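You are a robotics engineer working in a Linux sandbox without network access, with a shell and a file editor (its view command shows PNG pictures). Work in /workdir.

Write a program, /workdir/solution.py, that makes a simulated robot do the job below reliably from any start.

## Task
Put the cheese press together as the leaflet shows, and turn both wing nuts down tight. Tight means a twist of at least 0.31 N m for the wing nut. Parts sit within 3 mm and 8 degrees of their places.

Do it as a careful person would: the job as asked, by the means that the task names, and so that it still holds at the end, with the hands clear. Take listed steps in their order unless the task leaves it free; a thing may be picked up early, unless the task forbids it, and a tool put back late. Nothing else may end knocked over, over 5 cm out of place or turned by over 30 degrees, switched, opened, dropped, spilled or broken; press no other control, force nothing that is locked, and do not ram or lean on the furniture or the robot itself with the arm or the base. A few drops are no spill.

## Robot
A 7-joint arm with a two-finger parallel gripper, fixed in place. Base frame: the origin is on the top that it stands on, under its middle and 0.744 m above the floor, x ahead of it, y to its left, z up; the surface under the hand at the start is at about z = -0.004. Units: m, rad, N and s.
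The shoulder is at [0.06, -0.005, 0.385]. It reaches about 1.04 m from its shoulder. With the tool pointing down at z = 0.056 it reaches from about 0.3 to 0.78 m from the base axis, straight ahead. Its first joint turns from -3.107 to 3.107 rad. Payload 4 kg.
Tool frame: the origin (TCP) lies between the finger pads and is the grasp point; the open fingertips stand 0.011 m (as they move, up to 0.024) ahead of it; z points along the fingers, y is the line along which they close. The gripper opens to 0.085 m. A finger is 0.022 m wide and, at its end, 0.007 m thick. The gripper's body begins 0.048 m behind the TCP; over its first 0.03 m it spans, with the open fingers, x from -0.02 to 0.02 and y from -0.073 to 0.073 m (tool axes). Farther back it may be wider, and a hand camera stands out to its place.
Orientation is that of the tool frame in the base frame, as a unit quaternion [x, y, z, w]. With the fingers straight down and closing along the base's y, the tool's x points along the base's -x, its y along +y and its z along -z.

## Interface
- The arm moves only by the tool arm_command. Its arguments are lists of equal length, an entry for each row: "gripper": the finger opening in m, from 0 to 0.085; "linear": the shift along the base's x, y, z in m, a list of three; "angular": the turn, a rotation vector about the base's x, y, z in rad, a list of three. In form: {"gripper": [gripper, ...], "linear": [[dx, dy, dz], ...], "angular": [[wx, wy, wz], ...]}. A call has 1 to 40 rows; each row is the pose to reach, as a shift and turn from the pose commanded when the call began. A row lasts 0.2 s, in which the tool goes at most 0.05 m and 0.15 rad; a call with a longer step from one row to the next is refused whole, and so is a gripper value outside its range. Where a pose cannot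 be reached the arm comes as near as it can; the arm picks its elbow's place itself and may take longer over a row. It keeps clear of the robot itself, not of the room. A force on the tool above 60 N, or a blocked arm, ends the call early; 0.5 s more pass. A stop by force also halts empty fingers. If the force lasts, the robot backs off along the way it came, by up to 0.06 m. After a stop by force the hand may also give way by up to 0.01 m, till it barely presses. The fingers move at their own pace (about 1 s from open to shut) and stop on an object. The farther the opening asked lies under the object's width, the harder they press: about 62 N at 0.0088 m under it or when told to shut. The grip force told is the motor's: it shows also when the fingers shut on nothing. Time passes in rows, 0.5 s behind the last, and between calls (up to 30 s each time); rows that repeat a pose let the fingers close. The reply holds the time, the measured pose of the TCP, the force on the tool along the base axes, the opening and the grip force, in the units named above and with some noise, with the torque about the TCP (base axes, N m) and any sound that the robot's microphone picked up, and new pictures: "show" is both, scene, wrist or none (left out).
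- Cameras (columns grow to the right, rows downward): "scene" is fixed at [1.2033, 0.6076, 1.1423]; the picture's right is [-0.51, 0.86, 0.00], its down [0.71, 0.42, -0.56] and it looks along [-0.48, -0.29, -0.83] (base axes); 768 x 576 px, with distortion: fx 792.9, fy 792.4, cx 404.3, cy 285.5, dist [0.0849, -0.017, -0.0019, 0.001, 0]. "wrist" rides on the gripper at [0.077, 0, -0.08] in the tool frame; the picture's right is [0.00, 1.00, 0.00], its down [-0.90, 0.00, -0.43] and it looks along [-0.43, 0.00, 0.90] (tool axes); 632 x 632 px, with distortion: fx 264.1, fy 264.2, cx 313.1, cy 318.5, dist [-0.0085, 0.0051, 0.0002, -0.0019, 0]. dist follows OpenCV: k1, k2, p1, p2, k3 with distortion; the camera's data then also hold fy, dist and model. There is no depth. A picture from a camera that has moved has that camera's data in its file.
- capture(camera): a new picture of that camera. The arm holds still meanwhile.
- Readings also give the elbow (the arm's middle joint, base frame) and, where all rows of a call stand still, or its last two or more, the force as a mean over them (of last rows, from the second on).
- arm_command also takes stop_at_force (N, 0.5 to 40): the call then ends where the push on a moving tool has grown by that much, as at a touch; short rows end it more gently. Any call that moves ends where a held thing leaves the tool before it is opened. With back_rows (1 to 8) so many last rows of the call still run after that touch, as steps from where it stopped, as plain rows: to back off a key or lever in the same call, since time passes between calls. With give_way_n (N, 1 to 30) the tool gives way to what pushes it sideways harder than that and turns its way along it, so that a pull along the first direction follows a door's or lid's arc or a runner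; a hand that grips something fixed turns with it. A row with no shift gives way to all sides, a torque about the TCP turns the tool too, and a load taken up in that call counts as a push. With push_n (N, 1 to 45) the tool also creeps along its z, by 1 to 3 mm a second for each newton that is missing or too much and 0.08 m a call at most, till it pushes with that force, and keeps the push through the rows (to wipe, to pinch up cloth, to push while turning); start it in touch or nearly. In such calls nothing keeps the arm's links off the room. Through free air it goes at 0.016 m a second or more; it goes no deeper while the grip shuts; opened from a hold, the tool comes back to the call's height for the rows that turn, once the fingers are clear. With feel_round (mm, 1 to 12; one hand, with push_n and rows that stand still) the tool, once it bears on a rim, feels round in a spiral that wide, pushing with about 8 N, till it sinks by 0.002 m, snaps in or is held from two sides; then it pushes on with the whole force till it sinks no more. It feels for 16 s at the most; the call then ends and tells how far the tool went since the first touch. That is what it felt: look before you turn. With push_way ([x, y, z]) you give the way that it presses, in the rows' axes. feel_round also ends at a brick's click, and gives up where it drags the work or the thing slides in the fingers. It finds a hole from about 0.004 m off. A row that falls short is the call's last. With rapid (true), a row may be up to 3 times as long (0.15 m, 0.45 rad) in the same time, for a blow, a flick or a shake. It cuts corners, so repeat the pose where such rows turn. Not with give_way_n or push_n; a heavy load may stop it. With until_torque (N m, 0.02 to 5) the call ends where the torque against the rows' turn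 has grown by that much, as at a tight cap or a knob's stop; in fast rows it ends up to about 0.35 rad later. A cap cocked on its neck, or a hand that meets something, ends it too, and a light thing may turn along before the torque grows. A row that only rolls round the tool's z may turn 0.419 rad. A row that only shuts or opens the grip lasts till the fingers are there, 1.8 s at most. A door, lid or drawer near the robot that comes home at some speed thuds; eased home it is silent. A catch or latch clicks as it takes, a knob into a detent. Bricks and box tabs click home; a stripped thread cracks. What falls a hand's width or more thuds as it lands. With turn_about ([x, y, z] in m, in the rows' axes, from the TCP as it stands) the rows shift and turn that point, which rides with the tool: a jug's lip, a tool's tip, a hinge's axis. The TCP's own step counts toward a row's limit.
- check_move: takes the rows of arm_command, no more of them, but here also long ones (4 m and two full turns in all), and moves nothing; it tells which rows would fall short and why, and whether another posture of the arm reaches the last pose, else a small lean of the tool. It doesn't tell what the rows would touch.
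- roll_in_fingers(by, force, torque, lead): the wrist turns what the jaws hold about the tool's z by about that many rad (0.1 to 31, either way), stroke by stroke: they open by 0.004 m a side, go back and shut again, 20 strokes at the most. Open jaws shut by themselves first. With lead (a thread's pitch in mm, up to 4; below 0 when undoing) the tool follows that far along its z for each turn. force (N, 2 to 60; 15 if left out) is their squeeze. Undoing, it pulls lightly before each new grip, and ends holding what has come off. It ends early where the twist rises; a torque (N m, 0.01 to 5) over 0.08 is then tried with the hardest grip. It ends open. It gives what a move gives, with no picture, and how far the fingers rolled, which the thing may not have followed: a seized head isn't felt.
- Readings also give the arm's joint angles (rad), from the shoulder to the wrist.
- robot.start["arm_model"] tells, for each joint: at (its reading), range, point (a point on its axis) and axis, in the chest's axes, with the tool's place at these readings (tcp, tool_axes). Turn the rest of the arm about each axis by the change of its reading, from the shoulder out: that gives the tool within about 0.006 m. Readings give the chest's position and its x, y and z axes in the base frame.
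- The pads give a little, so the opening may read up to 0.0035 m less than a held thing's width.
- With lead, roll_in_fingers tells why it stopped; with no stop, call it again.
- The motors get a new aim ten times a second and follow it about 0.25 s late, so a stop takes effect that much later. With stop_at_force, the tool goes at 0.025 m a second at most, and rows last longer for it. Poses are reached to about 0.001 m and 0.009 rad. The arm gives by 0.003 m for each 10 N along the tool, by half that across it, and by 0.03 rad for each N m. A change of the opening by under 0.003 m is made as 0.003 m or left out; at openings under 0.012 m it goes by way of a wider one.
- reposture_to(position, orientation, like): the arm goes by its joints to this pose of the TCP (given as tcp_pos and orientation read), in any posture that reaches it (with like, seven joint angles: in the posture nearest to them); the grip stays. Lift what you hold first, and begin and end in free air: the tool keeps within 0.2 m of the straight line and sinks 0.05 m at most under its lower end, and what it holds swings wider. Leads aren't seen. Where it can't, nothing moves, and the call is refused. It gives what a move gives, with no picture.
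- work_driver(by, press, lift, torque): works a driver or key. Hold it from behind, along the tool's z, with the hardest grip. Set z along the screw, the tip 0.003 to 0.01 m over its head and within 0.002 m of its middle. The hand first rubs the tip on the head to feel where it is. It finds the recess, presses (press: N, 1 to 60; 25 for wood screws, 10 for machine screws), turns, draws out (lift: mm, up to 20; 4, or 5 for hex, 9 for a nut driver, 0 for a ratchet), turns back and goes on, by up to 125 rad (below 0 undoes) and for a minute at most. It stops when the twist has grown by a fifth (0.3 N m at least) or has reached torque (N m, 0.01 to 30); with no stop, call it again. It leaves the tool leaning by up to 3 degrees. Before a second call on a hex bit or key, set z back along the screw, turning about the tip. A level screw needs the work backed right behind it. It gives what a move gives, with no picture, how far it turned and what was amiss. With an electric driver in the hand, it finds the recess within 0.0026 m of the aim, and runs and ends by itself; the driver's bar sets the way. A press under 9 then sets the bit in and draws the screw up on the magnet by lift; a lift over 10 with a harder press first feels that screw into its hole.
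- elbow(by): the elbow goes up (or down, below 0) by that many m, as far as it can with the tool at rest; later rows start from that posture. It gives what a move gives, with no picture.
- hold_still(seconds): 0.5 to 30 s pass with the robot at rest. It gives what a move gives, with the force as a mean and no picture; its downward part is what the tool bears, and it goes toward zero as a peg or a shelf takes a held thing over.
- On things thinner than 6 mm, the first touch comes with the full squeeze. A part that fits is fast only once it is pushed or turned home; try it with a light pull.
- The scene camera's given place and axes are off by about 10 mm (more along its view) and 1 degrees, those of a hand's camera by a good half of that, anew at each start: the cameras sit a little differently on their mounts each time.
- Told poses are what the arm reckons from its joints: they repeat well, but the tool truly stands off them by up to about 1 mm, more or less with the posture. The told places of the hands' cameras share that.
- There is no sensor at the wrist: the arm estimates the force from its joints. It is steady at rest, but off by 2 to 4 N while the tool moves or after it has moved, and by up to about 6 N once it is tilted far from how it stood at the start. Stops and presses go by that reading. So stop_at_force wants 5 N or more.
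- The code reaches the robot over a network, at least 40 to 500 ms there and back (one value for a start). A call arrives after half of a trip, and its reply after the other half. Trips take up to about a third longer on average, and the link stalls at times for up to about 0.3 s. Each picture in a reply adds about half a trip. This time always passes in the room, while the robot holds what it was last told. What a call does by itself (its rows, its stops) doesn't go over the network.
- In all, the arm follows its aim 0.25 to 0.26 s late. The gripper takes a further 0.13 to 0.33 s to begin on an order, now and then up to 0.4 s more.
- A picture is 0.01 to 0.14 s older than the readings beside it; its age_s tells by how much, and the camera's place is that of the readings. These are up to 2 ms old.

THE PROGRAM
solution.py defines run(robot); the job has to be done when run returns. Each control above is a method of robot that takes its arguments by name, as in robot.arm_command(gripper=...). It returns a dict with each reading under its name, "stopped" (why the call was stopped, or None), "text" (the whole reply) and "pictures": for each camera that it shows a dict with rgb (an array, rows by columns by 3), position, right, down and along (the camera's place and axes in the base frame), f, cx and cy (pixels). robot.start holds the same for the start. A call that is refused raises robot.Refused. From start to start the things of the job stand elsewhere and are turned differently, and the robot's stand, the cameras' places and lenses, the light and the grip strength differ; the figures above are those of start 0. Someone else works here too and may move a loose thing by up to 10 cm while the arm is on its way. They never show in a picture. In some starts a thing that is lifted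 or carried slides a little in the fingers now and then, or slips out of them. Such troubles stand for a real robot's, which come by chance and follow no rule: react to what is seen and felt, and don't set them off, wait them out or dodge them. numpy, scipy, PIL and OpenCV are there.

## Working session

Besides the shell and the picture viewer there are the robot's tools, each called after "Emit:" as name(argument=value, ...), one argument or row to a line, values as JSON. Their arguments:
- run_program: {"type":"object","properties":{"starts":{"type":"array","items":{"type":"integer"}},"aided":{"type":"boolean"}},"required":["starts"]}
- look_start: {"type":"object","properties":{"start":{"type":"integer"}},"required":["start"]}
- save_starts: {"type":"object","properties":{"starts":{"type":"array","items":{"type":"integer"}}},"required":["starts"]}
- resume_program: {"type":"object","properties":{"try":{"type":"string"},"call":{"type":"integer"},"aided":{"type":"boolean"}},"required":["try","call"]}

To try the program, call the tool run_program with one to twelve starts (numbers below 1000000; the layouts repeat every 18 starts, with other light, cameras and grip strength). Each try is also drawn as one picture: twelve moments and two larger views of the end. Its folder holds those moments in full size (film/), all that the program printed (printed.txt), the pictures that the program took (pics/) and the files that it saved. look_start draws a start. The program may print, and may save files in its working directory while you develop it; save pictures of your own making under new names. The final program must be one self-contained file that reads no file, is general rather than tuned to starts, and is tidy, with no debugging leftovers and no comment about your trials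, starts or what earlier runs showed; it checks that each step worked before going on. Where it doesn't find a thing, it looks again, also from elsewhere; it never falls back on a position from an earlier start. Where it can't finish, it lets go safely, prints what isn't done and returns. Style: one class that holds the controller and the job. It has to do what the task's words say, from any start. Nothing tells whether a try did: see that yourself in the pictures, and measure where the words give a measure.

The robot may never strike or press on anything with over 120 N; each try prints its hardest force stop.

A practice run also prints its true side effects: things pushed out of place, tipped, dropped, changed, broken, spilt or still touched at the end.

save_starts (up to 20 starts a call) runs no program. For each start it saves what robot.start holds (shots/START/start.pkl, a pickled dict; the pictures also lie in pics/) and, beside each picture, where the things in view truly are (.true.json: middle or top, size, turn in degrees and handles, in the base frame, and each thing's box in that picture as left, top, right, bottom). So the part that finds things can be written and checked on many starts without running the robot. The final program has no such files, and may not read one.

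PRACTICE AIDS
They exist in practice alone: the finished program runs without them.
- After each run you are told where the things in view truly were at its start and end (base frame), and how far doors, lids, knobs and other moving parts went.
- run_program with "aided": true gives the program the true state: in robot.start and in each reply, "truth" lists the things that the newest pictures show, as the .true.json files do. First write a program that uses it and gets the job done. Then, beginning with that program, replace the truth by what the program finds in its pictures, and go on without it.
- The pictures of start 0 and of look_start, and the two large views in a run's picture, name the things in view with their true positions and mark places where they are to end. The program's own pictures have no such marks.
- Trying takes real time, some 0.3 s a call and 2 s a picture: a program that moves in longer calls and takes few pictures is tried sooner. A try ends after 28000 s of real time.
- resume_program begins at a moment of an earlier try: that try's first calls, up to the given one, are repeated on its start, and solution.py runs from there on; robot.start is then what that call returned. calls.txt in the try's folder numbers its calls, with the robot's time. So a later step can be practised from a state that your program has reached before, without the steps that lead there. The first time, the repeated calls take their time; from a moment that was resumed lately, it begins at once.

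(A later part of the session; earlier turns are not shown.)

Emit:
run_program(
  starts=[108,109,110,111,112,113,114,115],
)

```text
start 108: the program ran to its end; ended at 1538 s after 671 calls; force stops 0; side effects: none; picture: runs/043_start108/film.png
truly, at the start (base frame, m): cheese press stand middle [0.442, 0.228, 0.096], turned -179.0 degrees; whey pan middle [0.642, 0.275, 0.006], turned 91.0 degrees; cheese mould middle [0.643, 0.135, 0.03], turned 1.0 degrees; follower disc middle [0.763, 0.156, 0.021], turned 91.0 degrees; pusher block middle [0.759, 0.311, 0.038], turned -40.0 degrees; pressure bar middle [0.88, 0.214, 0.005], turned 80.0 degrees; top bar middle [0.768, 0.028, 0.001], turned -11.0 degrees; coil spring middle [0.492, 0.088, 0.015], turned 147.0 degrees; thrust collar middle [0.603, 0.053, 0.0], turned 53.0 degrees; coil spring middle [0.783, 0.096, 0.015], turned -89.0 degrees; thrust collar middle [0.642, 0.275, 0.004], turned 91.0 degrees; wing nut middle [0.733, 0.096, 0.007], turned 1.0 degrees; wing nut middle [0.752, 0.217, 0.007], turned 179.0 degrees; cheese press leaflet middle [0.442, -0.078, 0.124], turned 180.0 degrees
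truly, at the end (base frame, m): cheese press stand middle [0.443, 0.228, 0.096], turned -180.0 degrees; whey pan middle [0.442, 0.229, 0.034], turned 92.0 degrees; cheese mould middle [0.443, 0.228, 0.062], turned 15.0 degrees; follower disc middle [0.443, 0.228, 0.057], turned 166.0 degrees; pusher block middle [0.443, 0.228, 0.082], turned 5.0 degrees; pressure bar middle [0.443, 0.228, 0.123], turned 1.0 degrees; top bar middle [0.443, 0.228, 0.174], turned 1.0 degrees; coil spring middle [0.532, 0.229, 0.151], turned 176.0 degrees; thrust collar middle [0.354, 0.227, 0.183], turned -37.0 degrees; coil spring middle [0.354, 0.227, 0.15], turned -60.0 degrees; thrust collar middle [0.533, 0.229, 0.183], turned 148.0 degrees; wing nut middle [0.354, 0.228, 0.198], turned -99.0 degrees; wing nut middle [0.533, 0.229, 0.198], turned -97.0 degrees; cheese press leaflet middle [0.442, -0.078, 0.124], turned 180.0 degrees
Setback: the fingers met something beside the pressure bar.
The press is put together, and both wing nuts are tight.

start 109: the program ran to its end; ended at 2003 s after 774 calls; force stops 0; side effects: none; picture: runs/043_start109/film.png
truly, at the start (base frame, m): cheese press stand middle [0.397, 0.08, 0.1], turned -180.0 degrees; whey pan middle [0.597, 0.125, 0.005], turned -180.0 degrees; cheese mould middle [0.597, -0.015, 0.03], turned 0.0 degrees; follower disc middle [0.717, 0.006, 0.021], turned -180.0 degrees; pusher block middle [0.713, 0.098, 0.039], turned -92.0 degrees; pressure bar middle [0.831, 0.056, 0.004], turned -90.0 degrees; top bar middle [0.772, -0.116, 0.0], turned 6.0 degrees; coil spring middle [0.5, -0.025, 0.014], turned -170.0 degrees; thrust collar middle [0.767, 0.076, -0.001], turned 90.0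 degrees; coil spring middle [0.765, -0.058, 0.014], turned -90.0 degrees; thrust collar middle [0.597, 0.125, 0.003], turned 90.0 degrees; wing nut middle [0.688, -0.054, 0.007], turned 0.0 degrees; wing nut middle [0.757, 0.164, 0.002], turned 167.0 degrees; cheese press leaflet middle [0.399, -0.219, 0.122], turned -174.0 degrees
truly, at the end (base frame, m): cheese press stand middle [0.397, 0.079, 0.1], turned 180.0 degrees; whey pan middle [0.397, 0.08, 0.035], turned -175.0 degrees; cheese mould middle [0.397, 0.08, 0.064], turned 30.0 degrees; follower disc middle [0.396, 0.08, 0.059], turned 166.0 degrees; pusher block middle [0.396, 0.08, 0.085], turned -59.0 degrees; pressure bar middle [0.397, 0.08, 0.128], turned 180.0 degrees; top bar middle [0.398, 0.08, 0.182], turned 0.0 degrees; coil spring middle [0.491, 0.08, 0.157], turned -60.0 degrees; thrust collar middle [0.303, 0.08, 0.192], turned 90.0 degrees; coil spring middle [0.303, 0.08, 0.158], turned -17.0 degrees; thrust collar middle [0.491, 0.08, 0.191], turned 96.0 degrees; wing nut middle [0.492, 0.079, 0.207], turned -136.0 degrees; wing nut middle [0.303, 0.08, 0.208], turned 174.0 degrees; cheese press leaflet middle [0.399, -0.219, 0.122], turned -174.0 degrees
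Setback: the top bar slipped out of the fingers.
Setback: the collar slipped out of the fingers.
The press is put together, and both wing nuts are tight.

start 110: the program ran to its end; ended at 1595 s after 643 calls; force stops 0; side effects: none; picture: runs/043_start110/film.png
truly, at the start (base frame, m): cheese press stand middle [0.358, 0.109, 0.095], turned -130.0 degrees; whey pan middle [0.452, 0.291, 0.006], turned 140.0 degrees; cheese mould middle [0.563, 0.121, 0.03], turned 50.0 degrees; follower disc middle [0.621, 0.306, 0.021], turned -130.0 degrees; pusher block middle [0.496, 0.403, 0.038], turned -46.0 degrees; pressure bar middle [0.648, 0.407, 0.005], turned 142.0 degrees; top bar middle [0.727, 0.239, 0.001], turned 34.0 degrees; coil spring middle [0.572, 0.209, 0.015], turned -146.0 degrees; thrust collar middle [0.572, 0.364, 0.001], turned 132.0 degrees; coil spring middle [0.541, 0.429, 0.015], turned -121.0 degrees; thrust collar middle [0.452, 0.291, 0.005], turned 140.0 degrees; wing nut middle [0.648, 0.244, 0.008], turned 50.0 degrees; wing nut middle [0.506, 0.191, 0.004], turned -14.0 degrees; cheese press leaflet middle [0.592, -0.087, 0.129], turned -130.0 degrees
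truly, at the end (base frame, m): cheese press stand middle [0.356, 0.11, 0.095], turned -131.0 degrees; whey pan middle [0.356, 0.109, 0.034], turned 129.0 degrees; cheese mould middle [0.356, 0.109, 0.062], turned 129.0 degrees; follower disc middle [0.355, 0.109, 0.056], turned -111.0 degrees; pusher block middle [0.356, 0.109, 0.081], turned -73.0 degrees; pressure bar middle [0.355, 0.11, 0.122], turned -131.0 degrees; top bar middle [0.356, 0.11, 0.171], turned 49.0 degrees; coil spring middle [0.413, 0.176, 0.148], turned -141.0 degrees; thrust collar middle [0.298, 0.044, 0.18], turned 153.0 degrees; coil spring middle [0.297, 0.043, 0.149], turned -144.0 degrees; thrust collar middle [0.413, 0.176, 0.18], turned 172.0 degrees; wing nut middle [0.298, 0.043, 0.196], turned 75.0 degrees; wing nut middle [0.414, 0.176, 0.195], turned 119.0 degrees; cheese press leaflet middle [0.592, -0.087, 0.129], turned -130.0 degrees
The press is put together, and both wing nuts are tight.

start 111: the program ran to its end; ended at 1627 s after 675 calls; force stops 0; side effects: none; picture: runs/043_start111/film.png
truly, at the start (base frame, m): cheese press stand middle [0.392, 0.077, 0.095], turned -180.0 degrees; whey pan middle [0.592, 0.122, 0.002], turned 90.0 degrees; cheese mould middle [0.601, -0.012, 0.027], turned 1.0 degrees; follower disc middle [0.712, 0.003, 0.018], turned -180.0 degrees; pusher block middle [0.692, 0.103, 0.035], turned -90.0 degrees; pressure bar middle [0.802, 0.053, 0.001], turned 90.0 degrees; top bar middle [0.706, -0.123, -0.003], turned 8.0 degrees; coil spring middle [0.483, -0.081, 0.011], turned -149.0 degrees; thrust collar middle [0.762, 0.073, -0.004], turned 90.0 degrees; coil spring middle [0.728, -0.065, 0.011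], turned -68.0 degrees; thrust collar middle [0.592, 0.122, 0.0], turned 90.0 degrees; wing nut middle [0.697, 0.159, -0.001], turned 15.0 degrees; wing nut middle [0.702, 0.063, 0.004], turned -180.0 degrees; cheese press leaflet middle [0.37, -0.232, 0.117], turned 176.0 degrees
truly, at the end (base frame, m): cheese press stand middle [0.392, 0.076, 0.095], turned 180.0 degrees; whey pan middle [0.392, 0.077, 0.032], turned 76.0 degrees; cheese mould middle [0.392, 0.077, 0.06], turned 31.0 degrees; follower disc middle [0.391, 0.076, 0.055], turned -120.0 degrees; pusher block middle [0.391, 0.076, 0.081], turned -60.0 degrees; pressure bar middle [0.392, 0.076, 0.124], turned 0.0 degrees; top bar middle [0.392, 0.077, 0.176], turned 0.0 degrees; coil spring middle [0.485, 0.076, 0.152], turned -130.0 degrees; thrust collar middle [0.299, 0.077, 0.186], turned 73.0 degrees; coil spring middle [0.299, 0.077, 0.152], turned 20.0 degrees; thrust collar middle [0.485, 0.077, 0.186], turned 75.0 degrees; wing nut middle [0.485, 0.076, 0.202], turned 158.0 degrees; wing nut middle [0.3, 0.076, 0.202], turned 12.0 degrees; cheese press leaflet middle [0.37, -0.232, 0.117], turned 176.0 degrees
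The press is put together, and both wing nuts are tight.

start 112: the program ran to its end; ended at 2356 s after 885 calls; force stops 0; side effects: none; picture: runs/043_start112/film.png
truly, at the start (base frame, m): cheese press stand middle [0.312, 0.209, 0.099], turned -141.0 degrees; whey pan middle [0.44, 0.369, 0.006], turned -141.0 degrees; cheese mould middle [0.528, 0.26, 0.032], turned 39.0 degrees; follower disc middle [0.609, 0.351, 0.022], turned -141.0 degrees; pusher block middle [0.531, 0.416, 0.04], turned -141.0 degrees; pressure bar middle [0.608, 0.518, 0.005], turned -49.0 degrees; top bar middle [0.719, 0.275, 0.002], turned 55.0 degrees; coil spring middle [0.594, 0.435, 0.016], turned -18.0 degrees; thrust collar middle [0.511, 0.478, 0.001], turned -117.0 degrees; coil spring middle [0.556, 0.493, 0.016], turned 11.0 degrees; thrust collar middle [0.44, 0.369, 0.005], turned 129.0 degrees; wing nut middle [0.623, 0.285, 0.008], turned 39.0 degrees; wing nut middle [0.564, 0.391, 0.008], turned -141.0 degrees
truly, at the end (base frame, m): cheese press stand middle [0.313, 0.208, 0.099], turned -141.0 degrees; whey pan middle [0.313, 0.208, 0.036], turned -147.0 degrees; cheese mould middle [0.314, 0.208, 0.065], turned 78.0 degrees; follower disc middle [0.314, 0.208, 0.059], turned -47.0 degrees; pusher block middle [0.314, 0.208, 0.086], turned -102.0 degrees; pressure bar middle [0.313, 0.208, 0.128], turned -141.0 degrees; top bar middle [0.313, 0.208, 0.18], turned 39.0 degrees; coil spring middle [0.384, 0.266, 0.156], turned -37.0 degrees; thrust collar middle [0.385, 0.266, 0.189], turned -123.0 degrees; coil spring middle [0.242, 0.15, 0.155], turned 39.0 degrees; thrust collar middle [0.242, 0.15, 0.189], turned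 134.0 degrees; wing nut middle [0.241, 0.151, 0.205], turned -108.0 degrees; wing nut middle [0.385, 0.266, 0.205], turned 148.0 degrees; cheese press leaflet middle [0.512, -0.03, 0.127], turned -142.0 degrees
Setback: the fingers missed the collar.
Setback: the nut slipped out of the fingers.
Setback: the nut slipped out of the fingers.
Setback: the nut slipped out of the fingers.
Setback: the nut slipped out of the fingers.
The press is put together, and both wing nuts are tight.

start 113: the program ran to its end; ended at 1601 s after 725 calls; force stops 0; side effects: none; picture: runs/043_start113/film.png
truly, at the start (base frame, m): cheese press stand middle [0.414, 0.027, 0.093], turned 175.0 degrees; whey pan middle [0.618, 0.055, 0.004], turned 175.0 degrees; cheese mould middle [0.598, -0.074, 0.028], turned -2.0 degrees; follower disc middle [0.727, -0.075, 0.019], turned 175.0 degrees; pusher block middle [0.732, 0.095, 0.036], turned -149.0 degrees; pressure bar middle [0.825, -0.023, 0.003], turned 87.0 degrees; top bar middle [0.819, -0.198, 0.0], turned -4.0 degrees; coil spring middle [0.443, -0.105, 0.013], turned 138.0 degrees; thrust collar middle [0.629, -0.189, -0.001], turned 11.0 degrees; coil spring middle [0.768, 0.028, 0.013], turned 150.0 degrees; thrust collar middle [0.618, 0.055, 0.003], turned 85.0 degrees; wing nut middle [0.703, -0.137, 0.006], turned -10.0 degrees; wing nut middle [0.729, -0.013, 0.006], turned 177.0 degrees; cheese press leaflet middle [0.361, -0.257, 0.118], turned 171.0 degrees
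truly, at the end (base frame, m): cheese press stand middle [0.415, 0.028, 0.093], turned 174.0 degrees; whey pan middle [0.416, 0.029, 0.033], turned 154.0 degrees; cheese mould middle [0.416, 0.028, 0.06], turned 24.0 degrees; follower disc middle [0.416, 0.028, 0.055], turned -145.0 degrees; pusher block middle [0.416, 0.028, 0.08], turned -95.0 degrees; pressure bar middle [0.416, 0.028, 0.12], turned -5.0 degrees; top bar middle [0.415, 0.028, 0.17], turned -6.0 degrees; coil spring middle [0.328, 0.037, 0.146], turned 176.0 degrees; thrust collar middle [0.503, 0.019, 0.179], turned -19.0 degrees; coil spring middle [0.503, 0.019, 0.147], turned 98.0 degrees; thrust collar middle [0.327, 0.037, 0.178], turned 118.0 degrees; wing nut middle [0.503, 0.019, 0.194], turned 67.0 degrees; wing nut middle [0.328, 0.037, 0.193], turned 30.0 degrees; cheese press leaflet middle [0.361, -0.257, 0.118], turned 171.0 degrees
The press is put together, and both wing nuts are tight.

start 114: the program ran to its end; ended at 1777 s after 750 calls; force stops 0; side effects: none; picture: runs/043_start114/film.png
truly, at the start (base frame, m): cheese press stand middle [0.405, 0.217, 0.092], turned -177.0 degrees; whey pan middle [0.602, 0.274, 0.0], turned -177.0 degrees; cheese mould middle [0.608, 0.134, 0.025], turned 3.0 degrees; follower disc middle [0.727, 0.159, 0.016], turned -177.0 degrees; pusher block middle [0.714, 0.309, 0.033], turned -61.0 degrees; pressure bar middle [0.844, 0.227, -0.001], turned 79.0 degrees; top bar middle [0.785, 0.049, -0.005], turned 10.0 degrees; coil spring middle [0.697, 0.23, 0.01], turned -74.0 degrees; thrust collar middle [0.75, 0.241, -0.005], turned 108.0 degrees; coil spring middle [0.481, 0.111, 0.01], turned 163.0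 degrees; thrust collar middle [0.602, 0.274, -0.001], turned 93.0 degrees; wing nut middle [0.7, 0.098, 0.002], turned 3.0 degrees; wing nut middle [0.373, 0.053, -0.002], turned -19.0 degrees; cheese press leaflet middle [0.437, -0.085, 0.114], turned -177.0 degrees
truly, at the end (base frame, m): cheese press stand middle [0.406, 0.217, 0.092], turned -177.0 degrees; whey pan middle [0.405, 0.217, 0.03], turned -174.0 degrees; cheese mould middle [0.405, 0.216, 0.058], turned 21.0 degrees; follower disc middle [0.405, 0.216, 0.053], turned -175.0 degrees; pusher block middle [0.405, 0.217, 0.078], turned -58.0 degrees; pressure bar middle [0.405, 0.217, 0.12], turned 3.0 degrees; top bar middle [0.406, 0.217, 0.172], turned 3.0 degrees; coil spring middle [0.315, 0.213, 0.148], turned -42.0 degrees; thrust collar middle [0.314, 0.213, 0.181], turned 96.0 degrees; coil spring middle [0.496, 0.222, 0.147], turned -109.0 degrees; thrust collar middle [0.496, 0.222, 0.18], turned -165.0 degrees; wing nut middle [0.314, 0.213, 0.197], turned 143.0 degrees; wing nut middle [0.497, 0.221, 0.196], turned -125.0 degrees; cheese press leaflet middle [0.437, -0.085, 0.114], turned -177.0 degrees
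Setback: the pressure bar is no longer where it was.
Setback: the collar slipped out of the fingers.
The press is put together, and both wing nuts are tight.

start 115: the program ran to its end; ended at 1527 s after 652 calls; force stops 0; side effects: none; picture: runs/043_start115/film.png
truly, at the start (base frame, m): cheese press stand middle [0.557, -0.17, 0.1], turned -42.0 degrees; whey pan middle [0.378, -0.07, 0.004], turned -42.0 degrees; cheese mould middle [0.47, 0.031, 0.03], turned 142.0 degrees; follower disc middle [0.368, 0.099, 0.021], turned -42.0 degrees; pusher block middle [0.294, 0.025, 0.039], turned 36.0 degrees; pressure bar middle [0.298, 0.199, 0.003], turned -139.0 degrees; top bar middle [0.509, 0.296, -0.001], turned -38.0 degrees; coil spring middle [0.223, 0.07, 0.014], turned 65.0 degrees; thrust collar middle [0.258, -0.029, -0.001], turned 15.0 degrees; coil spring middle [0.583, 0.058, 0.014], turned 103.0 degrees; thrust collar middle [0.378, -0.07, 0.003], turned -132.0 degrees; wing nut middle [0.406, 0.165, 0.006], turned 142.0 degrees; wing nut middle [0.712, -0.108, 0.002], turned -142.0 degrees
truly, at the end (base frame, m): cheese press stand middle [0.557, -0.17, 0.1], turned -42.0 degrees; whey pan middle [0.558, -0.169, 0.035], turned -53.0 degrees; cheese mould middle [0.558, -0.169, 0.064], turned 115.0 degrees; follower disc middle [0.557, -0.169, 0.059], turned -53.0 degrees; pusher block middle [0.557, -0.169, 0.085], turned 39.0 degrees; pressure bar middle [0.557, -0.17, 0.129], turned 138.0 degrees; top bar middle [0.557, -0.17, 0.182], turned 138.0 degrees; coil spring middle [0.628, -0.233, 0.158], turned -50.0 degrees; thrust collar middle [0.627, -0.233, 0.192], turned -26.0 degrees; coil spring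 middle [0.487, -0.107, 0.157], turned 104.0 degrees; thrust collar middle [0.486, -0.107, 0.191], turned -159.0 degrees; wing nut middle [0.628, -0.232, 0.209], turned -129.0 degrees; wing nut middle [0.487, -0.107, 0.208], turned -162.0 degrees; cheese press leaflet middle [0.772, 0.075, 0.117], turned -42.0 degrees
The press is put together, and both wing nuts are tight.
```

```bash
cd /workdir && grep -n "=====\|>>>" runs/043_start112/log.txt; awk '/===== \(.collar/{f=1} f' runs/043_start112/log.txt | cut -c1-220 | head -150
```

```text
9:[62] ===== ('pan', 0) t 150.2
17:[88] ===== ('mould', 0) t 206.2
25:[112] ===== ('follower', 0) t 263.4
33:[135] ===== ('pusher', 0) t 323.4
41:[159] ===== ('pressure bar', 0) t 385.3
54:[208] ===== ('spring', 1) t 527.9
62:[231] ===== ('spring', -1) t 588.3
70:[255] ===== ('top bar', 0) t 652.0
78:[279] ===== ('collar', 1) t 720.6
81:[292] >>> Setback: the fingers missed the collar.
85:[319] ===== ('collar', 1) t 820.0
93:[343] ===== ('collar', -1) t 876.1
101:[374] ===== ('nut', 1) t 944.0
107:[388] >>> Setback: the nut slipped out of the fingers.
111:[412] ===== ('nut', 1) t 1047.1
122:[452] >>> Setback: the nut slipped out of the fingers.
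126:[478] ===== ('nut', 1) t 1257.1
138:[533] ===== ('nut', -1) t 1443.8
144:[549] >>> Setback: the nut slipped out of the fingers.
148:[572] ===== ('nut', -1) t 1540.8
154:[588] >>> Setback: the nut slipped out of the fingers.
158:[611] ===== ('nut', -1) t 1677.3
188:[885] >>> The press is put together, and both wing nuts are tight.
[279] ===== ('collar', 1) t 720.6
[285] found collar [426.1 499.1   1.3] yaw 0 tilt 0 sc 0.65 
[285]   pick direct True lean 0 skew 0 yaw 60 p [ 0.   0.  25.5]
[292] >>> Setback: the fingers missed the collar.
[292] RECOVER t 760.6
[313] SURVEY [('nut', 0.52), ('nut', 0.5), ('col', 0.69), ('col', 0.65)]
[319]   seated False sc 0.30 [-0.3  0.3 -6. ] 
[319] ===== ('collar', 1) t 820.0
[325] found collar [511.3 477.7   1.3] yaw 0 tilt 0 sc 0.66 
[325]   pick direct True lean 0 skew 0 yaw 45 p [ 0.   0.  25.5]
[333]   held w 23.1 (23.1) hold [ 0.4  0.4 25.7] q [ 0.68  1.26 -0.34  0.93  0.39  1.01 -0.22]
[335]   aim [385.  266.4 212.5] stand [313.  208.6] 38.75 deg sc 0.56 q [ 0.37  0.48 -0.45  1.81  0.26  0.91 -0.26]
[338]   aim [385.  266.4 212.5] stand [313.  208.6] 38.74 deg sc 0.57 q [ 0.38  0.51 -0.43  1.85  0.28  0.83 -0.28]
[340]   lowered: off [ 0.4  0.4 -0.2]
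[343]   seated True sc 0.58 [-0.7 -0.9 -3. ] 
[343] ===== ('collar', -1) t 876.1
[350] found collar [487.9 561.8   1.3] yaw 0 tilt 0 sc 0.67 
[350]   pick direct True lean 0 skew 0 yaw 60 p [ 0.   0.  25.5]
[363]   held w 23.1 (23.1) hold [ 0.2  0.3 26.3] q [ 0.83  1.41 -0.42  0.55  0.44  1.23 -0.  ]
[365]   aim [241.6 151.4 213.1] stand [313.1 208.5] 38.65 deg sc 0.54 q [ 0.14  0.1  -0.59  2.34  0.09  0.72 -0.12]
[369]   aim [241.8 151.3 213.1] stand [313.2 208.5] 38.66 deg sc 0.55 q [ 0.18  0.17 -0.57  2.38  0.16  0.62 -0.18]
[371]   lowered: off [ 0.3  0.2 -2.1]
[374]   seated True sc 0.60 [-0.2 -0.7 -3. ] 
[374] ===== ('nut', 1) t 944.0
[380] found nut [564.1 390.7   8.6] yaw 39 tilt 0 sc 0.58 
[380]   pick direct True lean 0 skew 0 yaw -51 p [ 0.   0.  26.8]
[387]   held w 44.9 (45.0) hold [ 0.   0.3 27.1] q [ 0.65  1.18 -0.02  1.05  0.02  0.92 -1.56]
[388]    ! {'heard': 'thud'}
[388]    ! STOP stopped in row 14: the held thing left the tool; the commanded pose is now the measured one
[388] >>> Setback: the nut slipped out of the fingers.
[388] RECOVER t 991.4
[406] SURVEY [('nut', 0.53), ('nut', 0.52)]
[412]   seated False sc 0.25 [4.2 2.8 4.8] 
[412] ===== ('nut', 1) t 1047.1
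[418] found nut [509.6 327.    5.2] yaw -67 tilt 97 sc 0.51 
[418]   pick direct False lean -0 skew -0 yaw 23 p [ 0.  14.6 15.7]
[431]   held w 44.9 (45.0) hold [ 0.  14.3 15.4] q [ 0.61  1.04 -0.04  1.46  0.06  0.65 -0.27]
[431]   set down nut [539.4 379.4   5.2] yaw -113 tilt 97 sc 0.00
[433]   gap -0.3
[441] found nut [540.8 378.8   5.2] yaw -113 tilt 97 sc 0.50 
[441]   pick direct True lean 58 skew 0 yaw -23 p [-0.  14.8 24.8]
[451]   held w 44.9 (45.0) hold [ 0.  14.8 25.2] q [ 1.32  1.33  0.31  1.42  1.09  0.82 -2.57]
[451]   set down nut [550.  350.    8.6] yaw 22 tilt 0 sc 0.00
[452]    ! STOP stopped in row 4: the held thing left the tool; the commanded pose is now the measured one
[452] >>> Setback: the nut slipped out of the fingers.
[452] RECOVER t 1188.3
[472] SURVEY [('nut', 0.53), ('nut', 0.51)]
[478]   seated False sc 0.24 [ 3.6 -1.7  3.9] 
[478] ===== ('nut', 1) t 1257.1
[484] found nut [501.2 399.5   4.4] yaw -117 tilt 119 sc 0.51 
[484]   pick direct True lean 65 skew 0 yaw -27 p [ 0.  18.7 20.2]
[494]   held w 44.9 (45.0) hold [ 0.  18.7 20.8] q [ 1.38  1.43  0.23  1.25  1.02  1.09 -2.56]
[494]   set down nut [501.1 372.4  10.3] yaw 22 tilt 14 sc 0.00
[499]   gap -0.2
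[511] found nut [499.9 374.3   8.6] yaw 22 tilt 0 sc 0.56 
[511]   pick direct True lean 0 skew 0 yaw 112 p [ 0.   0.  26.8]
[519]   held w 44.9 (45.0) hold [-0.   0.  27.2] q [ 0.5   1.11 -0.4   1.34  0.52  0.79  0.89]
[521]   aim [384.6 265.8 222.7] stand [313.  208.4] 38.67 deg sc 0.60 q [ 0.07  0.62 -0.95  1.8   0.59  1.02  2.04]
[524]   aim [384.7 265.7 222.7] stand [313.1 208.3] 38.71 deg sc 0.60 q [ 0.08  0.66 -0.92  1.84  0.63  0.96  2.02]
[533]   seated True sc 0.54 [0.  0.4 3.3] 
[533] ===== ('nut', -1) t 1443.8
[539] found nut [623.6 284.9   8.6] yaw 39 tilt 0 sc 0.55 
[539]   pick direct True lean 0 skew 0 yaw -51 p [ 0.   0.  26.8]
[548]   held w 44.9 (45.0) hold [ 0.   0.  26.9] q [ 0.56  1.17  0.21  1.09 -0.24  0.91 -1.22]
[549]    ! {'heard': 'thud'}
[549]    ! STOP stopped in row 16: the held thing left the tool; the commanded pose is now the measured one
[549] >>> Setback: the nut slipped out of the fingers.
[549] RECOVER t 1493.5
[566] SURVEY [('nut', 0.5)]
[572]   seated False sc 0.22 [6.5 3.4 5.1] 
[572] ===== ('nut', -1) t 1540.8
[578] found nut [599.3 409.2   8.6] yaw 51 tilt 0 sc 0.58 
[578]   pick direct True lean 0 skew 0 yaw -39 p [ 0.   0.  26.8]
[587]   held w 44.9 (45.0) hold [ 0.   0.5 27.2] q [ 0.74  1.28  0.28  0.81 -0.3   1.09 -1.19]
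[588]    ! {'heard': 'thud'}
[588]    ! STOP stopped in row 28: the held thing left the tool; the commanded pose is now the measured one
[588] >>> Setback: the nut slipped out of the fingers.
[588] RECOVER t 1616.1
[605] SURVEY [('nut', 0.52)]
[611]   seated False sc 0.21 [ 6.6 -0.8  4.5] 
[611] ===== ('nut', -1) t 1677.3
[617] found nut [460.9 312.7   5.2] yaw 45 tilt 97 sc 0.51 
[617]   pick direct True lean -30 skew -0 yaw -45 p [-0.  17.8 20.7]
[626]   held w 45.2 (45.0) hold [-0.  17.6 20.6] q [ 0.39  1.11  0.06  1.44 -0.66  0.95 -0.65]
[626]   set down nut [504.8 348.   11.4] yaw 68 tilt 27 sc 0.00
[630]   gap 1.0
[639] found nut [501.7 349.8   8.6] yaw 67 tilt 0 sc 0.58 
[639]   pick direct True lean 0 skew 0 yaw -23 p [ 0.   0.  26.8]
[648]   held w 44.9 (45.0) hold [-0.   0.1 26.7] q [ 0.49  1.08 -0.32  1.4   0.43  0.73 -1.37]
[651]   aim [241.4 151.1 222.2] stand [313.2 208.2] 38.47 deg sc 0.56 q [-0.42  0.73 -1.72  2.33  0.83  1.12  1.5 ]
[654]   aim [241.7 151.  222.2] stand [313.4 208.1] 38.47 deg sc 0.57 q [-0.36  0.75 -1.63  2.37  0.9   1.06  1.45]
[663]   seated True sc 0.56 [-0.7 -0.5  3.1] 
[672]   middle at z 198.9 [0.28 0.01] 2.0
[679]   straddle nut [241.6 149.9 210.2] yaw 39 tilt 0 sc 0.57 
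[712]   straddle nut [384.4 266.4 211.5] yaw 38 tilt 0 sc 0.59 
[743]   stroke True depth 7.56 w 0.0449 q [ 0.46  0.52 -0.32  1.86  0.23  0.78  0.02]
[747]   straddle nut [384.9 265.6 204.6] yaw 152 tilt 0 sc 0.48 
[753]   stroke True depth 7.60 w 0.0182 q [ 0.25  0.58 -0.63  1.85  0.44  0.85  0.95]
[772]   twist 0.54
[778]   straddle nut [242.6 149.3 204. ] yaw 39 tilt 0 sc 0.53 
[781]   stroke True depth 7.85 w 0.0449 q [ 0.56  0.18 -0.14  2.43  0.04  0.53 -1.03]
[785]   straddle nut [241.  150.2 204.1] yaw 75 tilt 0 sc 0.51 
[791]   stroke True depth 7.89 w 0.0182 q [ 0.38  0.19 -0.35  2.41  0.12  0.55 -0.12]
[814]   twist 0.85
[819]   straddle nut [385.3 265.6 204.6] yaw 148 tilt 0 sc 0.54 
[825]   stroke True depth 7.62 w 0.0182 q [ 0.31  0.56 -0.54  1.85  0.38  0.84  1.01]
[849]   twist 0.68
[855]   straddle nut [241.3 150.2 203.5] yaw 72 tilt 0 sc 0.55 
[861]   stroke True depth 7.91 w 0.0185 q [ 0.4   0.19 -0.32  2.41  0.11  0.55 -0.11]
[884]   twist 0.58
[885] >>> The press is put together, and both wing nuts are tight.
[885] end t 2355.9 real 3244
```

```bash
cd /workdir && cat s36.py; for r in runs/043_*; do echo $r; grep "twist" $r/log.txt | tr '\n' ' '; echo; done
```

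```text
import re,glob,sys
for d in sorted(glob.glob('runs/03[0-9]_start*')+glob.glob('runs/02[89]_start*')):
    try: L=open(d+'/log.txt').read().splitlines()
    except: continue
    out=[]
    for i,l in enumerate(L):
        m=re.match(r'\[(\d+)\]\s+stroke (\w+) depth ([\d.]+) w ([\d.]+)',l)
        if m:
            n=int(re.match(r'\[(\d+)\]',L[i+1])[1])-int(m[1]) if i+1<len(L) else -1
            if float(m[4])<0.03: out.append('%s%s/%d'%('' if m[2]=='True' else 'F',m[3],n))
            else: out.append('<%s>'%m[3])
        m=re.search(r'twist ([\d.]+)',l)
        if m: out.append('T'+m[1])
    if out: print(d[5:],' '.join(out))
runs/043_start108
[566]   twist 0.54 [607]   twist 0.58 [636]   twist 0.49 [670]   twist 0.62 
runs/043_start109
[663]   twist 0.67 [705]   twist 0.89 [741]   twist 0.64 [773]   twist 0.61 
runs/043_start110
[533]   twist 0.53 [575]   twist 0.46 [607]   twist 0.71 [642]   twist 0.57 
runs/043_start111
[559]   twist 0.86 [604]   twist 0.72 [641]   twist 0.46 [674]   twist 0.82 
runs/043_start112
[772]   twist 0.54 [814]   twist 0.85 [849]   twist 0.68 [884]   twist 0.58 
runs/043_start113
[533]   twist 0.52 [638]   twist 0.52 [684]   twist 0.74 [724]   twist 0.74 
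runs/043_start114
[643]   twist 0.57 [688]   twist 0.58 [719]   twist 0.74 [749]   twist 0.58 
runs/043_start115
[546]   twist 0.65 [591]   twist 0.81 [621]   twist 0.71 [651]   twist 0.58 
```

```bash
cd /workdir && sed -n 1,480p src/50_press.py
```

```text
# ---------------------------------------------------------------------------------------------
# The job
# ---------------------------------------------------------------------------------------------

STEPS = [('pan', 0), ('mould', 0), ('follower', 0), ('pusher', 0), ('pressure bar', 0),
         ('spring', 1), ('spring', -1), ('top bar', 0), ('collar', 1), ('collar', -1), ('nut', 1), ('nut', -1)]
LARGE = [name for name, side in STEPS if not side]
HOME = np.array([0.53, 0.1, 0.33])
WORK_AREA = (np.array([0.5, 0.1, 0.0]), 0.55)
LEAD = 0.0015 / (2 * np.pi)     # how far a nut sinks for each rad
PRESS = 0.003                   # how far the hand aims below a nut that it turns
TIGHT = 0.31                    # N m
TOUCH = 7                       # N
ROWS = 40                       # in one call
PATIENCE = 8                    # setbacks in one step before the job is given up
FEELING_ROUND = round_about(0.0013, 6) + round_about(0.0026, 10) + round_about(0.004, 14)


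def started_nut(side, angle):
    """A nut that has been turned onto its rod by that angle; depth is how far it is under the rod's top."""
    return Record(side=side, depth=0.001 + angle * LEAD, bears=False)


class CheesePress:
    """Finds the parts with the hand camera and fits them in the leaflet's order.
    A step that goes wrong raises RuntimeError and is tried again from a fresh look."""

    def __init__(self, robot):
        self.robot = robot
        self.opening = WIDE_OPEN
        self.mount = np.zeros(6)
        self.scenery = robot_foot()
        self.stand = self.table = self.leaflet = self.free_area = None
        self.loose, self.fitted, self.nuts, self.stand_views, self.decoys = [], [], {}, [], []
        self.setbacks, self.random = 0, np.random.default_rng(0)
        self.held = self.hold = None
        self.note(robot.start)

    # ----- the arm -----

    def note(self, reply, goal=None):
        """Takes in the readings.  Rows count from the commanded pose, the goal; where a call
        doesn't leave that known, the measured pose stands in for it."""
        self.p, self.R = np.array(reply['tcp_pos']), Rotation.from_quat(reply['orientation']).as_matrix()
        self.width, self.joints, self.elbow = reply['width'], reply['joint angles'], reply['elbow']
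        self.twist = reply['torque'][2]
        self.goal, self.arrivals = (goal, self.arrivals) if goal else ((self.p, self.R), 0)
        if self.held and not self.is_gripping(self.hold):
            name, self.held = self.held.name, None
            raise RuntimeError(f'the {name} slipped out of the fingers')

    def follow(self, poses, **options):
        """Runs the tool through the poses; tells whether it got to the last without a stop."""
        for first in range(0, len(poses), ROWS):
            rows, (p, axes) = poses[first:first + ROWS], self.goal
            reply = self.robot.arm_command(gripper=[float(self.opening)] * len(rows),
                                           linear=[(row[0] - p).tolist() for row in rows],
                                           angular=[rotvec(row[1] @ axes.T).tolist() for row in rows], **options)
            stopped = reply['stopped'] or any(key.startswith('out of reach') for key in reply)
            self.note(reply, None if stopped else rows[-1])
            if stopped:
                return False
        return True

    def is_gripping(self, hold):
        return max(hold.width - 0.0042, hold.shut + 0.0012) < self.width < hold.width + 0.005

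    def fly(self, poses):
        """Through free air, and to rest.  What is left over there corrects the goal."""
        if not self.follow(poses):
            raise RuntimeError("the hand didn't get to its place")
        p, axes = self.goal
        if norm(self.p - p) > 0.001:
            self.follow([self.goal] * 2)
        self.arrivals += 1
        share = 1 / min(self.arrivals, 3)
        self.goal = p + share * (self.p - p), rot(share * rotvec(self.R @ axes.T)) @ axes

    def move(self, p, axes=None, step=0.025):
        self.fly(line_between(self.goal, (p, self.goal[1] if axes is None else axes), step))

    def settle(self, p, axes):
        for _ in range(3):
            self.move(p, axes)
            if norm(self.p - p) < 0.0007:
                break

    def feel(self, p, axes, step=0.003, force=TOUCH):
        """A slow straight move that ends at a touch; tells whether there was one."""
        return not self.follow(line_between(self.goal, (p, axes), step), stop_at_force=force)

    def set_fingers(self, opening):
        self.opening = opening
        self.follow([self.goal] * 2)

    def rise_to(self, z):
        if z > self.p[2]:
            self.move(within_reach(at_height(self.goal[0], z), self.R))

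    def swing_to(self, p, axes):
        self.fly(swing_between(self.goal, (p, axes), self.joints[6]) + [(p, axes)])

    def travel(self, p, axes):
        """Up, round the base and down: above any loose part, wherever it is, and clear of all else."""
        if self.is_twisted():
            self.rise_to(self.rod_top())
        if self.is_twisted():
            self.go_home()
        spheres, bodies = self.spheres(self.width if self.held else WIDE_OPEN, self.held, self.hold), self.bodies()
        hang = max((spheres[:, 3] - spheres[:, :3] @ a[2]).max() for a in (self.R, axes))
        tallest = max([KINDS[part.name].height for part in self.loose] + [0]) * self.stand.scale * MM
        leaning = max(self.R[2, 2], axes[2, 2])
        lowest = max(self.table + tallest + hang + 0.01, SHOULDER[2] - 0.03 + HAND * leaning)
        for z in np.arange(lowest, 0.46, 0.02):
            up, over = ((within_reach(at_height(q, max(z, q[2])), a), a) for q, a in (self.goal, (p, axes)))
            swing = [up] + swing_between(up, over, self.joints[6])
            if clearance(*map(np.array, zip(*swing)), spheres, bodies, self.table).min() > 0.022:
                break
        way = line_between(self.goal, up) + swing + [over]
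        if leaning > -np.cos(0.4):
            self.fly(way)
            self.raise_elbow()
            way = []
        self.fly(way + line_between(over, (p, axes), 0.03))

    def is_twisted(self):
        """Whether the wrist is straight or bent back, from where rows may turn it right round."""
        return self.joints[5] < 0.3 or abs(self.joints[4]) > 1.9

    def raise_elbow(self):
        """Leaning the hand swings the elbow down and aside, where it could meet things."""
        lack = elbow_of(wrist_of(self.p, self.R))[2] - self.elbow[2]
        if lack > 0.02:
            self.note(self.robot.elbow(by=float(lack)))

    def go_home(self):
        """To the high pose from which the work is seen, with the elbow up and the wrist untwisted."""
        self.follow(line_between(self.goal, (within_reach(at_height(self.p, HOME[2] + 0.04), self.R), self.R)))
        out = float(bearing(HOME - SHOULDER))
        try:
            self.note(self.robot.reposture_to(position=HOME.tolist(), like=[out, 0.5, 0, 1.45, 0, 1.2, 0],
                                              orientation=Rotation.from_matrix(pointing_down(out)).as_quat().tolist()))
        except self.robot.Refused:
            self.swing_to(HOME, pointing_down(out))

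    # ----- what is where -----

    def seat_of(self, name, side):
        k = self.stand.scale * MM
        return make_part(name, self.stand.p + self.stand.R @ [side * ROD_SPAN * k, 0, KINDS[name].seat * k],
                         self.stand.R, self.stand.scale)

    def rod_top(self):
        return self.table + ROD_TOP * self.stand.scale * MM

    def fitted_bodies(self):
        return [body for step in self.fitted for body in solids_of(self.seat_of(*step))]

    def bodies(self, but=None, floor=-np.inf):
        """The solids that stand above a floor, but for those of one part."""
        plate, *rods = solids_of(self.stand)
        loose = [body for part in self.loose if part is not but for body in solids_of(part)]
        return self.scenery + [plate] * bool(floor < top_of(plate)) + rods + self.fitted_bodies() + loose

    def floors(self):
        """What parts may lie on besides the table: the stand's plate and the bottom of the loose pan."""
        k = self.stand.scale * MM
        return solids_of(self.stand)[:1] + [solid(pan.p, pan.R, radius=45 * k, z=(0, PAN_FLOOR * k))
                                            for pan in self.named('pan')]

    def floor_of(self, part):
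        floors = self.floors()[:1 if part.name == 'pan' else None]
        return max([top_of(body) for body in floors if distance(body, at_height(middle_of(part), body.p[2] + MM)) < 0]
                   + [self.table])

    def look(self):
        picture = self.robot.capture(camera='wrist')['pictures']['wrist']
        view = make_view(picture, (self.p, self.R), self.width, self.mount)
        view.screens = [body for step in self.fitted if step[0] != 'nut' for body in solids_of(self.seat_of(*step))]
        self.hide_leaflet(view)
        return view

    def hide_leaflet(self, view):
        """Its drawings must not be taken for parts."""
        if self.leaflet:
            face = top_face(self.leaflet)
            hide(view, face[face[:, 2] > self.table + 0.025])

    def look_round(self, turn=0.0):
        """Pictures of the whole work area; turn shifts their places round the base."""
        views = []
        for distance_out, sides in ((0.33, (-0.5, 0.2, 0.9)), (0.62, (0.95, 0.55, 0.15, -0.25))):
            for side in np.add(sides, turn):
                p = at_height(SHOULDER + heading(side) * distance_out, HOME[2])
                self.swing_to(p, pointing_down(side) @ rot(Y * 0.3))
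                views.append(self.look())
        return views

    def get_bearings(self):
        """Calibrates the hand camera, then finds the stand, the leaflet and the loose parts."""
        self.go_home()
        views = []
        for roll, tilt in ((2.4, 0 * X), (1.2, Y), (0, X), (0, -Y), (0, -X), (-1.2, Y), (-2.4, 0 * X)):
            self.swing_to(HOME, pointing_down(bearing(HOME - SHOULDER) + roll) @ rot(0.45 * tilt))
            views.append(self.look())
        views += self.look_round()
        pairs = matched_rays(views)
        self.mount = solve_mount(pairs)
        for view in views:
            remount(view, self.mount)
        self.stand = find_stand(views, *WORK_AREA)
        if self.stand.score < SURE:
            raise RuntimeError('the stand is not in sight')
        self.table = self.stand.p[2]
        self.leaflet = leaflet_solid(triangulated(pairs), self.table)
        self.scenery += [self.leaflet] if self.leaflet else []
        for view in views:
            self.hide_leaflet(view)
        self.update(views, *WORK_AREA, LIKELY)
        footprints = [points_of(part) for part in self.loose + [self.stand] if part.score > SURE]
        self.free_area = cv2.convexHull(np.vstack(footprints + [SHOULDER])[:, :2].astype(np.float32))

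    def update(self, views, centre, half, least, focus=None):
        """Brings the loose parts within a square up to date.  One that isn't seen is kept, with no score.
        A small one that is clear from close by counts even if all of its kind are thought to be elsewhere."""
        fine, coarse = (make_map(views, centre, half, step) for step in (0.002, 0.004))
        within = [part for part in self.loose if np.abs(flat(part.p - centre)).max() < half or not part.score]
        self.loose = [part for part in self.loose if all(part is not other for other in within)]
        for name in KINDS:
            wanted = sum(step[0] == name for step in self.to_do())
            unseen = [part for part in within if part.name == name]
            found = [part for part in (refit(part, views) for part in unseen) if self.has_room(part)]
            is_close_look = wanted and name in (focus, *CLEAR) and half < WORK_AREA[1]
            for tilt, floor in itertools.product(KINDS[name].rests, [self.table, *map(top_of, self.floors())]):
                if is_close_look or len(self.named(name)) + self.count_sure(found) < wanted:
                    chart = coarse if name in LARGE and tilt and not is_close_look else fine
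                    found += sightings(resting(name, tilt, floor, self.stand.scale), chart, self.has_room)
            if name == focus and name in LARGE and not self.count_sure(found + self.named(name)):
                found += [part for part in strays(name, coarse, self.table, self.stand.scale) if part.score > SURE]
            for part in sorted(found, key=self.credit, reverse=True):
                is_clear = is_close_look and name in CLEAR and self.credit(part) > CLEAR[name]
                if (is_clear or part.score > least and len(self.named(name)) < wanted) and self.has_room(part):
                    self.loose.append(part)
                    unseen = sorted(unseen, key=lambda old: norm(old.p - part.p))[1:]
            self.loose += [posed(part, part.p) for part in unseen[:max(0, wanted - len(self.named(name)))]]

    def doubt(self, part):
        """Grows each time that such a part seemed to be there, but a closer look showed none."""
        return 0.06 * sum(decoy.name == part.name and norm(decoy.p - part.p) < 0.03 for decoy in self.decoys)

    def credit(self, part):
        """The part's score, less the doubt, and less where it rests in a way that is rare for its kind."""
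        return part.score - self.doubt(part) - 0.15 * (not is_upright(part) and part.name not in ('nut', 'spring'))

    def count_sure(self, parts):
        return count_places([part for part in parts if self.credit(part) > SURE])

    def has_room(self, part):
        """Whether the part could lie there: on a floor, unless it is askew, and not in anything else."""
        if part.askew:
            room = min(distance(body, points_of(part)).min() for body in self.bodies())
            return is_upright(part) and min(room, part.p[2] - self.table) > -0.005
        floor = self.floor_of(part)
        return abs(bottom_of(part) - floor) < 0.002 and not is_taken(part, self.bodies(floor=floor))

    def named(self, name):
        return [part for part in self.loose if part.name == name]

    def inspect(self, point, least_back=0.12):
        """Pictures of a place from close by and three sides."""
        self.opening = WIDE_OPEN
        out = bearing(point - SHOULDER)
        lean = np.interp(norm(flat(point - SHOULDER)), (0.15, 0.35, 0.62, 0.9), (-0.45, 0, 0, 0.6))
        views = []
        for roll in np.array([1.3, 0, -1.3]) * np.copysign(1, self.joints[6]):
            axes = rot(np.cross(heading(out), Z) * lean) @ pointing_down(out + roll)
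            for back in np.arange(least_back, 0.4, 0.02):
                p = within_reach(point - axes[:, 2] * back, axes)
                if clearance(p, axes, hand_spheres(WIDE_OPEN), self.bodies(), self.table)[0] > 0.03:
                    break
            self.travel(p, axes)
            views.append(self.look())
        return views

    def find(self, name, near):
        """The loose part of that name that is nearest to a place, as seen from close by.
        The longer the search, the fainter the part may look."""
        for least in (SURE, PLAIN, PLAIN - 0.03):
            for _ in range(3):
                hints = [part for part in self.named(name) if part.score or not self.doubt(part)]
                if not hints:
                    break
                hint = min(hints, key=lambda part: norm(part.p - near) + 2 * (part.score - self.credit(part)))
                centre = middle_of(hint)
                views = self.inspect(centre, 0.17 if is_bar(hint) else 0.12)
                self.update(views, centre, 0.13, least, name)
                for part in self.named(name):
                    if part.score > least and norm(flat(middle_of(part) - centre)) < 0.015:
                        return part, views
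                self.decoys.append(hint)
            self.survey()
        raise RuntimeError(f'the {name} is not in sight')

    def survey(self):
        self.opening = WIDE_OPEN
        self.go_home()
        views = self.look_round(self.random.uniform(-0.2, 0.2))
        self.check_stand(views)
        for name, _ in self.to_do()[:1]:
            self.update(views, *WORK_AREA, LIKELY, name)

    def check_stand(self, views):
        """Follows the stand, should it have been shifted, or turned along with a nut."""
        seen = fit(self.stand, views, ON_TABLE)
        for side, angle in itertools.product(self.nuts if len(self.nuts) > 1 else [], np.arange(0.025, 0.3, 0.025)):
            rod, turn = self.seat_of('nut', side).p, rot(-Z * angle)
            guess = fit(posed(self.stand, rod + turn @ (self.stand.p - rod), turn @ self.stand.R), views, ON_TABLE)
            seen = guess if guess.score > seen.score + 0.01 else seen
        if seen.score < SURE:
            guesses = candidates(make_map(views, self.stand.p, 0.15, 0.003), self.stand, np.arange(-0.8, 0.8, 0.03), 4)
            seen = likeliest([seen] + [fit(guess, views, ON_TABLE) for guess in guesses])
        if seen.score < LIKELY:
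            raise RuntimeError('the stand is not in sight')
        if norm(seen.p - self.stand.p) + 0.09 * norm(rotvec(seen.R @ self.stand.R.T)) > 0.003:
            self.stand, self.stand_views = seen, []
        self.stand_views = self.stand_views[-3:] + views
        self.stand = fit(self.stand, self.stand_views, ON_TABLE)

    # ----- planning -----

    @staticmethod
    def spheres(opening, part=None, hold=None):
        """What may hit something, in the tool's axes: the hand and the part in it."""
        spheres = hand_spheres(opening)
        spheres[spheres[:, 3] > 0.015, 3] += 0.006
        if part is None:
            return spheres
        points = (outline(part)[::2] - hold.p) @ hold.R
        return np.vstack([spheres, np.column_stack([points, np.zeros(len(points))])])

    def effort(self, p, axes, spheres, bodies, floor=None):
        """How awkward each of the tool's poses is; infinite where it is out of reach or has no room."""
        effort = np.full(len(p), np.inf)
        good = reachable(p, axes)
        if good.any():
            p, axes = p[good], axes[good]
            room = np.clip(clearance(p, axes, spheres, bodies, floor or self.table), 1e-6, 0.04)
            effort[good] = np.where(room > 0.0015, 0.008 / room + strain(p, axes), np.inf)
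        return effort

    def ranked_holds(self, part):
        """The ways to take the part, with their costs; after setbacks, others get their chance."""
        floor = self.floor_of(part)
        ways = holds(part, floor)
        if not ways:
            return []
        p, axes = map(np.array, zip(*(tool_pose(part.p, part.R, hold) for hold in ways)))
        spheres, bodies = self.spheres(ways[0].open), self.bodies(part, floor)
        costs = np.max([self.effort(p - axes[..., 2] * back, axes, spheres, bodies, floor)
                        for back in (0, 0.025, 0.05)], 0)
        costs += [hold.cost + self.random.uniform(0, max(self.setbacks - 1, 0)) for hold in ways]
        return [(costs[i], ways[i]) for i in np.argsort(costs) if np.isfinite(costs[i])]

    def best_turn(self, seat, hold):
        """The turn about the vertical in which the part is best put on its seat, and the effort."""
        turns = np.arange(0, 2 * np.pi, np.pi if is_bar(seat) else np.pi / 12)
        p, axes = tool_pose(seat.p, rot(np.outer(turns, Z)) @ seat.R, hold)
        spheres, bodies = self.spheres(hold.open), self.bodies()
        above = (ROD_TOP - KINDS[seat.name].seat) * seat.scale * MM + 0.03
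        costs = np.max([self.effort(p + Z * up, axes, spheres, bodies) for up in (0.004, above)], 0)
        if seat.name == 'nut':
            costs -= 2 * roll_of(p, axes)
        return turns[np.argmin(costs)], costs.min()

    def best_spot(self, tilt, blocked):
        """Where to set the held part down, at that tilt, so that it is easy to take again."""
        part, hold, shape = self.in_hand(), self.hold, KINDS[self.held.name]
        rest = resting(part.name, tilt, self.table, part.scale)
        again = rest if abs(tilt) > 1 else resting(part.name, 0, self.table, part.scale)
        next_hold = min(holds(again, self.table), key=lambda way: way.cost + 0.01 * abs(way.R[2, 2] + 1))
        spots = np.array([(x, y, 0) for x in np.arange(0.1, 0.8, 0.025) for y in np.arange(-0.4, 0.7, 0.025)
                          if cv2.pointPolygonTest(self.free_area, (x, y), True) > -0.02])
        bodies = self.bodies() + blocked
        turns = rot(np.outer(np.arange(0, 2 * np.pi, np.pi / 8), Z))
        spots, turns = np.repeat(spots, len(turns), 0), np.tile(turns, (len(spots), 1, 1))
        end = turns[..., 0] * shape.length * MM / 2
        lines = np.linspace(spots - end, spots + end, 7) + Z * (self.table + 0.01)
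        room = np.min([distance(body, lines, filled=True) for body in bodies], (0, 1)) - shape.radius * MM
        costs = np.where(room > 0.005, 1.5 * norm(flat(spots - part.p)) + 0.022 / np.clip(room, 0.005, 0.065), np.inf)
        for pose, way, spheres in ((rest, hold, self.spheres(hold.open, part, hold)),
                                   (again, next_hold, self.spheres(next_hold.open))):
            good = np.isfinite(costs)
            costs[good] += self.effort(*tool_pose(spots[good] + pose.p, turns[good] @ pose.R, way), spheres, bodies)
        if not np.isfinite(costs).any():
            raise RuntimeError(f'there is no free spot for the {part.name}')
        best = np.argmin(costs)
        return posed(part, spots[best] + rest.p, turns[best] @ rest.R)

    def best_drag(self, part):
        """The tool's pose, opening and shift that draw the part to where it can be taken."""
        floor, points, ways = self.floor_of(part), points_of(part), []
        bodies = self.bodies(floor=floor)
        first = bearing(part.R[:, 0] if has_heading(part) else part.p - SHOULDER)
        for side, aside in itertools.product(range(0, 16, 4 if is_bar(part) else 1), either_way(0.35)):
            back = heading(first + side * np.pi / 8)
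            p, axes, opening = hooks(part, floor, back, aside)
            costs = tilt_of(-axes) + 2 * abs(aside) + 0.2 * bool(side % 4)
            for way in np.arange(0, 0.17, 0.02):
                costs += 0.2 + self.effort(p - back * way, axes, self.spheres(opening), bodies, floor) / (1 + 100 * way)
                costs += 2 * sum(distance(body, points - back * way).min() < -0.002 for body in bodies)
                if np.isinf(costs).all():
                    break
                if way > 0.03 and self.ranked_holds(posed(part, part.p - back * (way - 0.025))):
                    best = np.argmin(costs)
                    ways.append((costs[best], p[best], axes[best], opening, -way * back))
                    break
        if not ways:
            raise RuntimeError(f'there is no way to take the {part.name}')
        return min(ways, key=lambda way: way[0])[1:]

    # ----- handling -----

    def drag(self, part):
        """Moves a part that can't be taken as it lies with the fingers' edges."""
        self.loose = [other for other in self.loose if other is not part]
        self.decoys.append(part)
        p, axes, self.opening, shift = self.best_drag(part)
        self.travel(p + Z * 0.04, axes)
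        if self.feel(p, axes):
            self.move(self.p + Z * 0.001)
        self.feel(self.goal[0] + shift, axes, force=12)
        moved = posed(part, part.p + shift)
        moved.score = SURE
        self.loose.append(moved)
        self.move(self.p - unit(shift) * 0.004)
        self.rise_to(self.p[2] + 0.06)
        return moved

    def close_on(self, hold, name):
        self.hold = hold
        self.set_fingers(hold.shut)
        if not self.is_gripping(hold):
            raise RuntimeError(f'the fingers missed the {name}')

    def pick_up(self, part, hold, views):
        self.opening = hold.open
        p, axes = tool_pose(part.p, part.R, hold)
        self.travel(p - axes[:, 2] * 0.05, axes)
        view = self.look()
        seen = refit(part, [view])
        if seen.score < LIKELY or norm(seen.p - part.p) > 0.005:
            raise RuntimeError(f'the {part.name} is no longer where it was')
        seen = refit(part, views + [view])
        p, axes = tool_pose(seen.p, seen.R, hold)
        self.settle(p - axes[:, 2] * 0.03, axes)
        if hold.above_floor is None:
            if self.feel(p, axes) and norm(self.p - p) > 0.003:
                raise RuntimeError(f'the fingers met something beside the {part.name}')
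        else:
            advance = (fingertip(hold.width) - fingertip(hold.open)) * -axes[2, 2]
            self.feel(p, axes)
            self.feel(p - Z * (advance + 0.005), axes, step=0.0015)
            if self.p[2] > p[2] + 0.003:
                raise RuntimeError(f'the fingers met something beside the {part.name}')
            p = at_height(p, self.p[2] + advance + hold.above_floor)
        self.settle(p, axes)
        self.close_on(hold, part.name)
        self.loose = [other for other in self.loose if other is not part]
        centred = seen.p + self.R[:, 1] * np.dot(self.p - p, self.R[:, 1])
        self.held, self.hold = seen, taken_at(hold, posed(seen, centred), self.p, self.R)
        self.move(within_reach(self.goal[0] + Z * 0.02, self.R), step=0.008)

    def in_hand(self):
        return posed(self.held, *part_pose(self.p, self.R, self.hold))

    def let_go(self):
        self.held = None
        self.set_fingers(self.hold.open)
```

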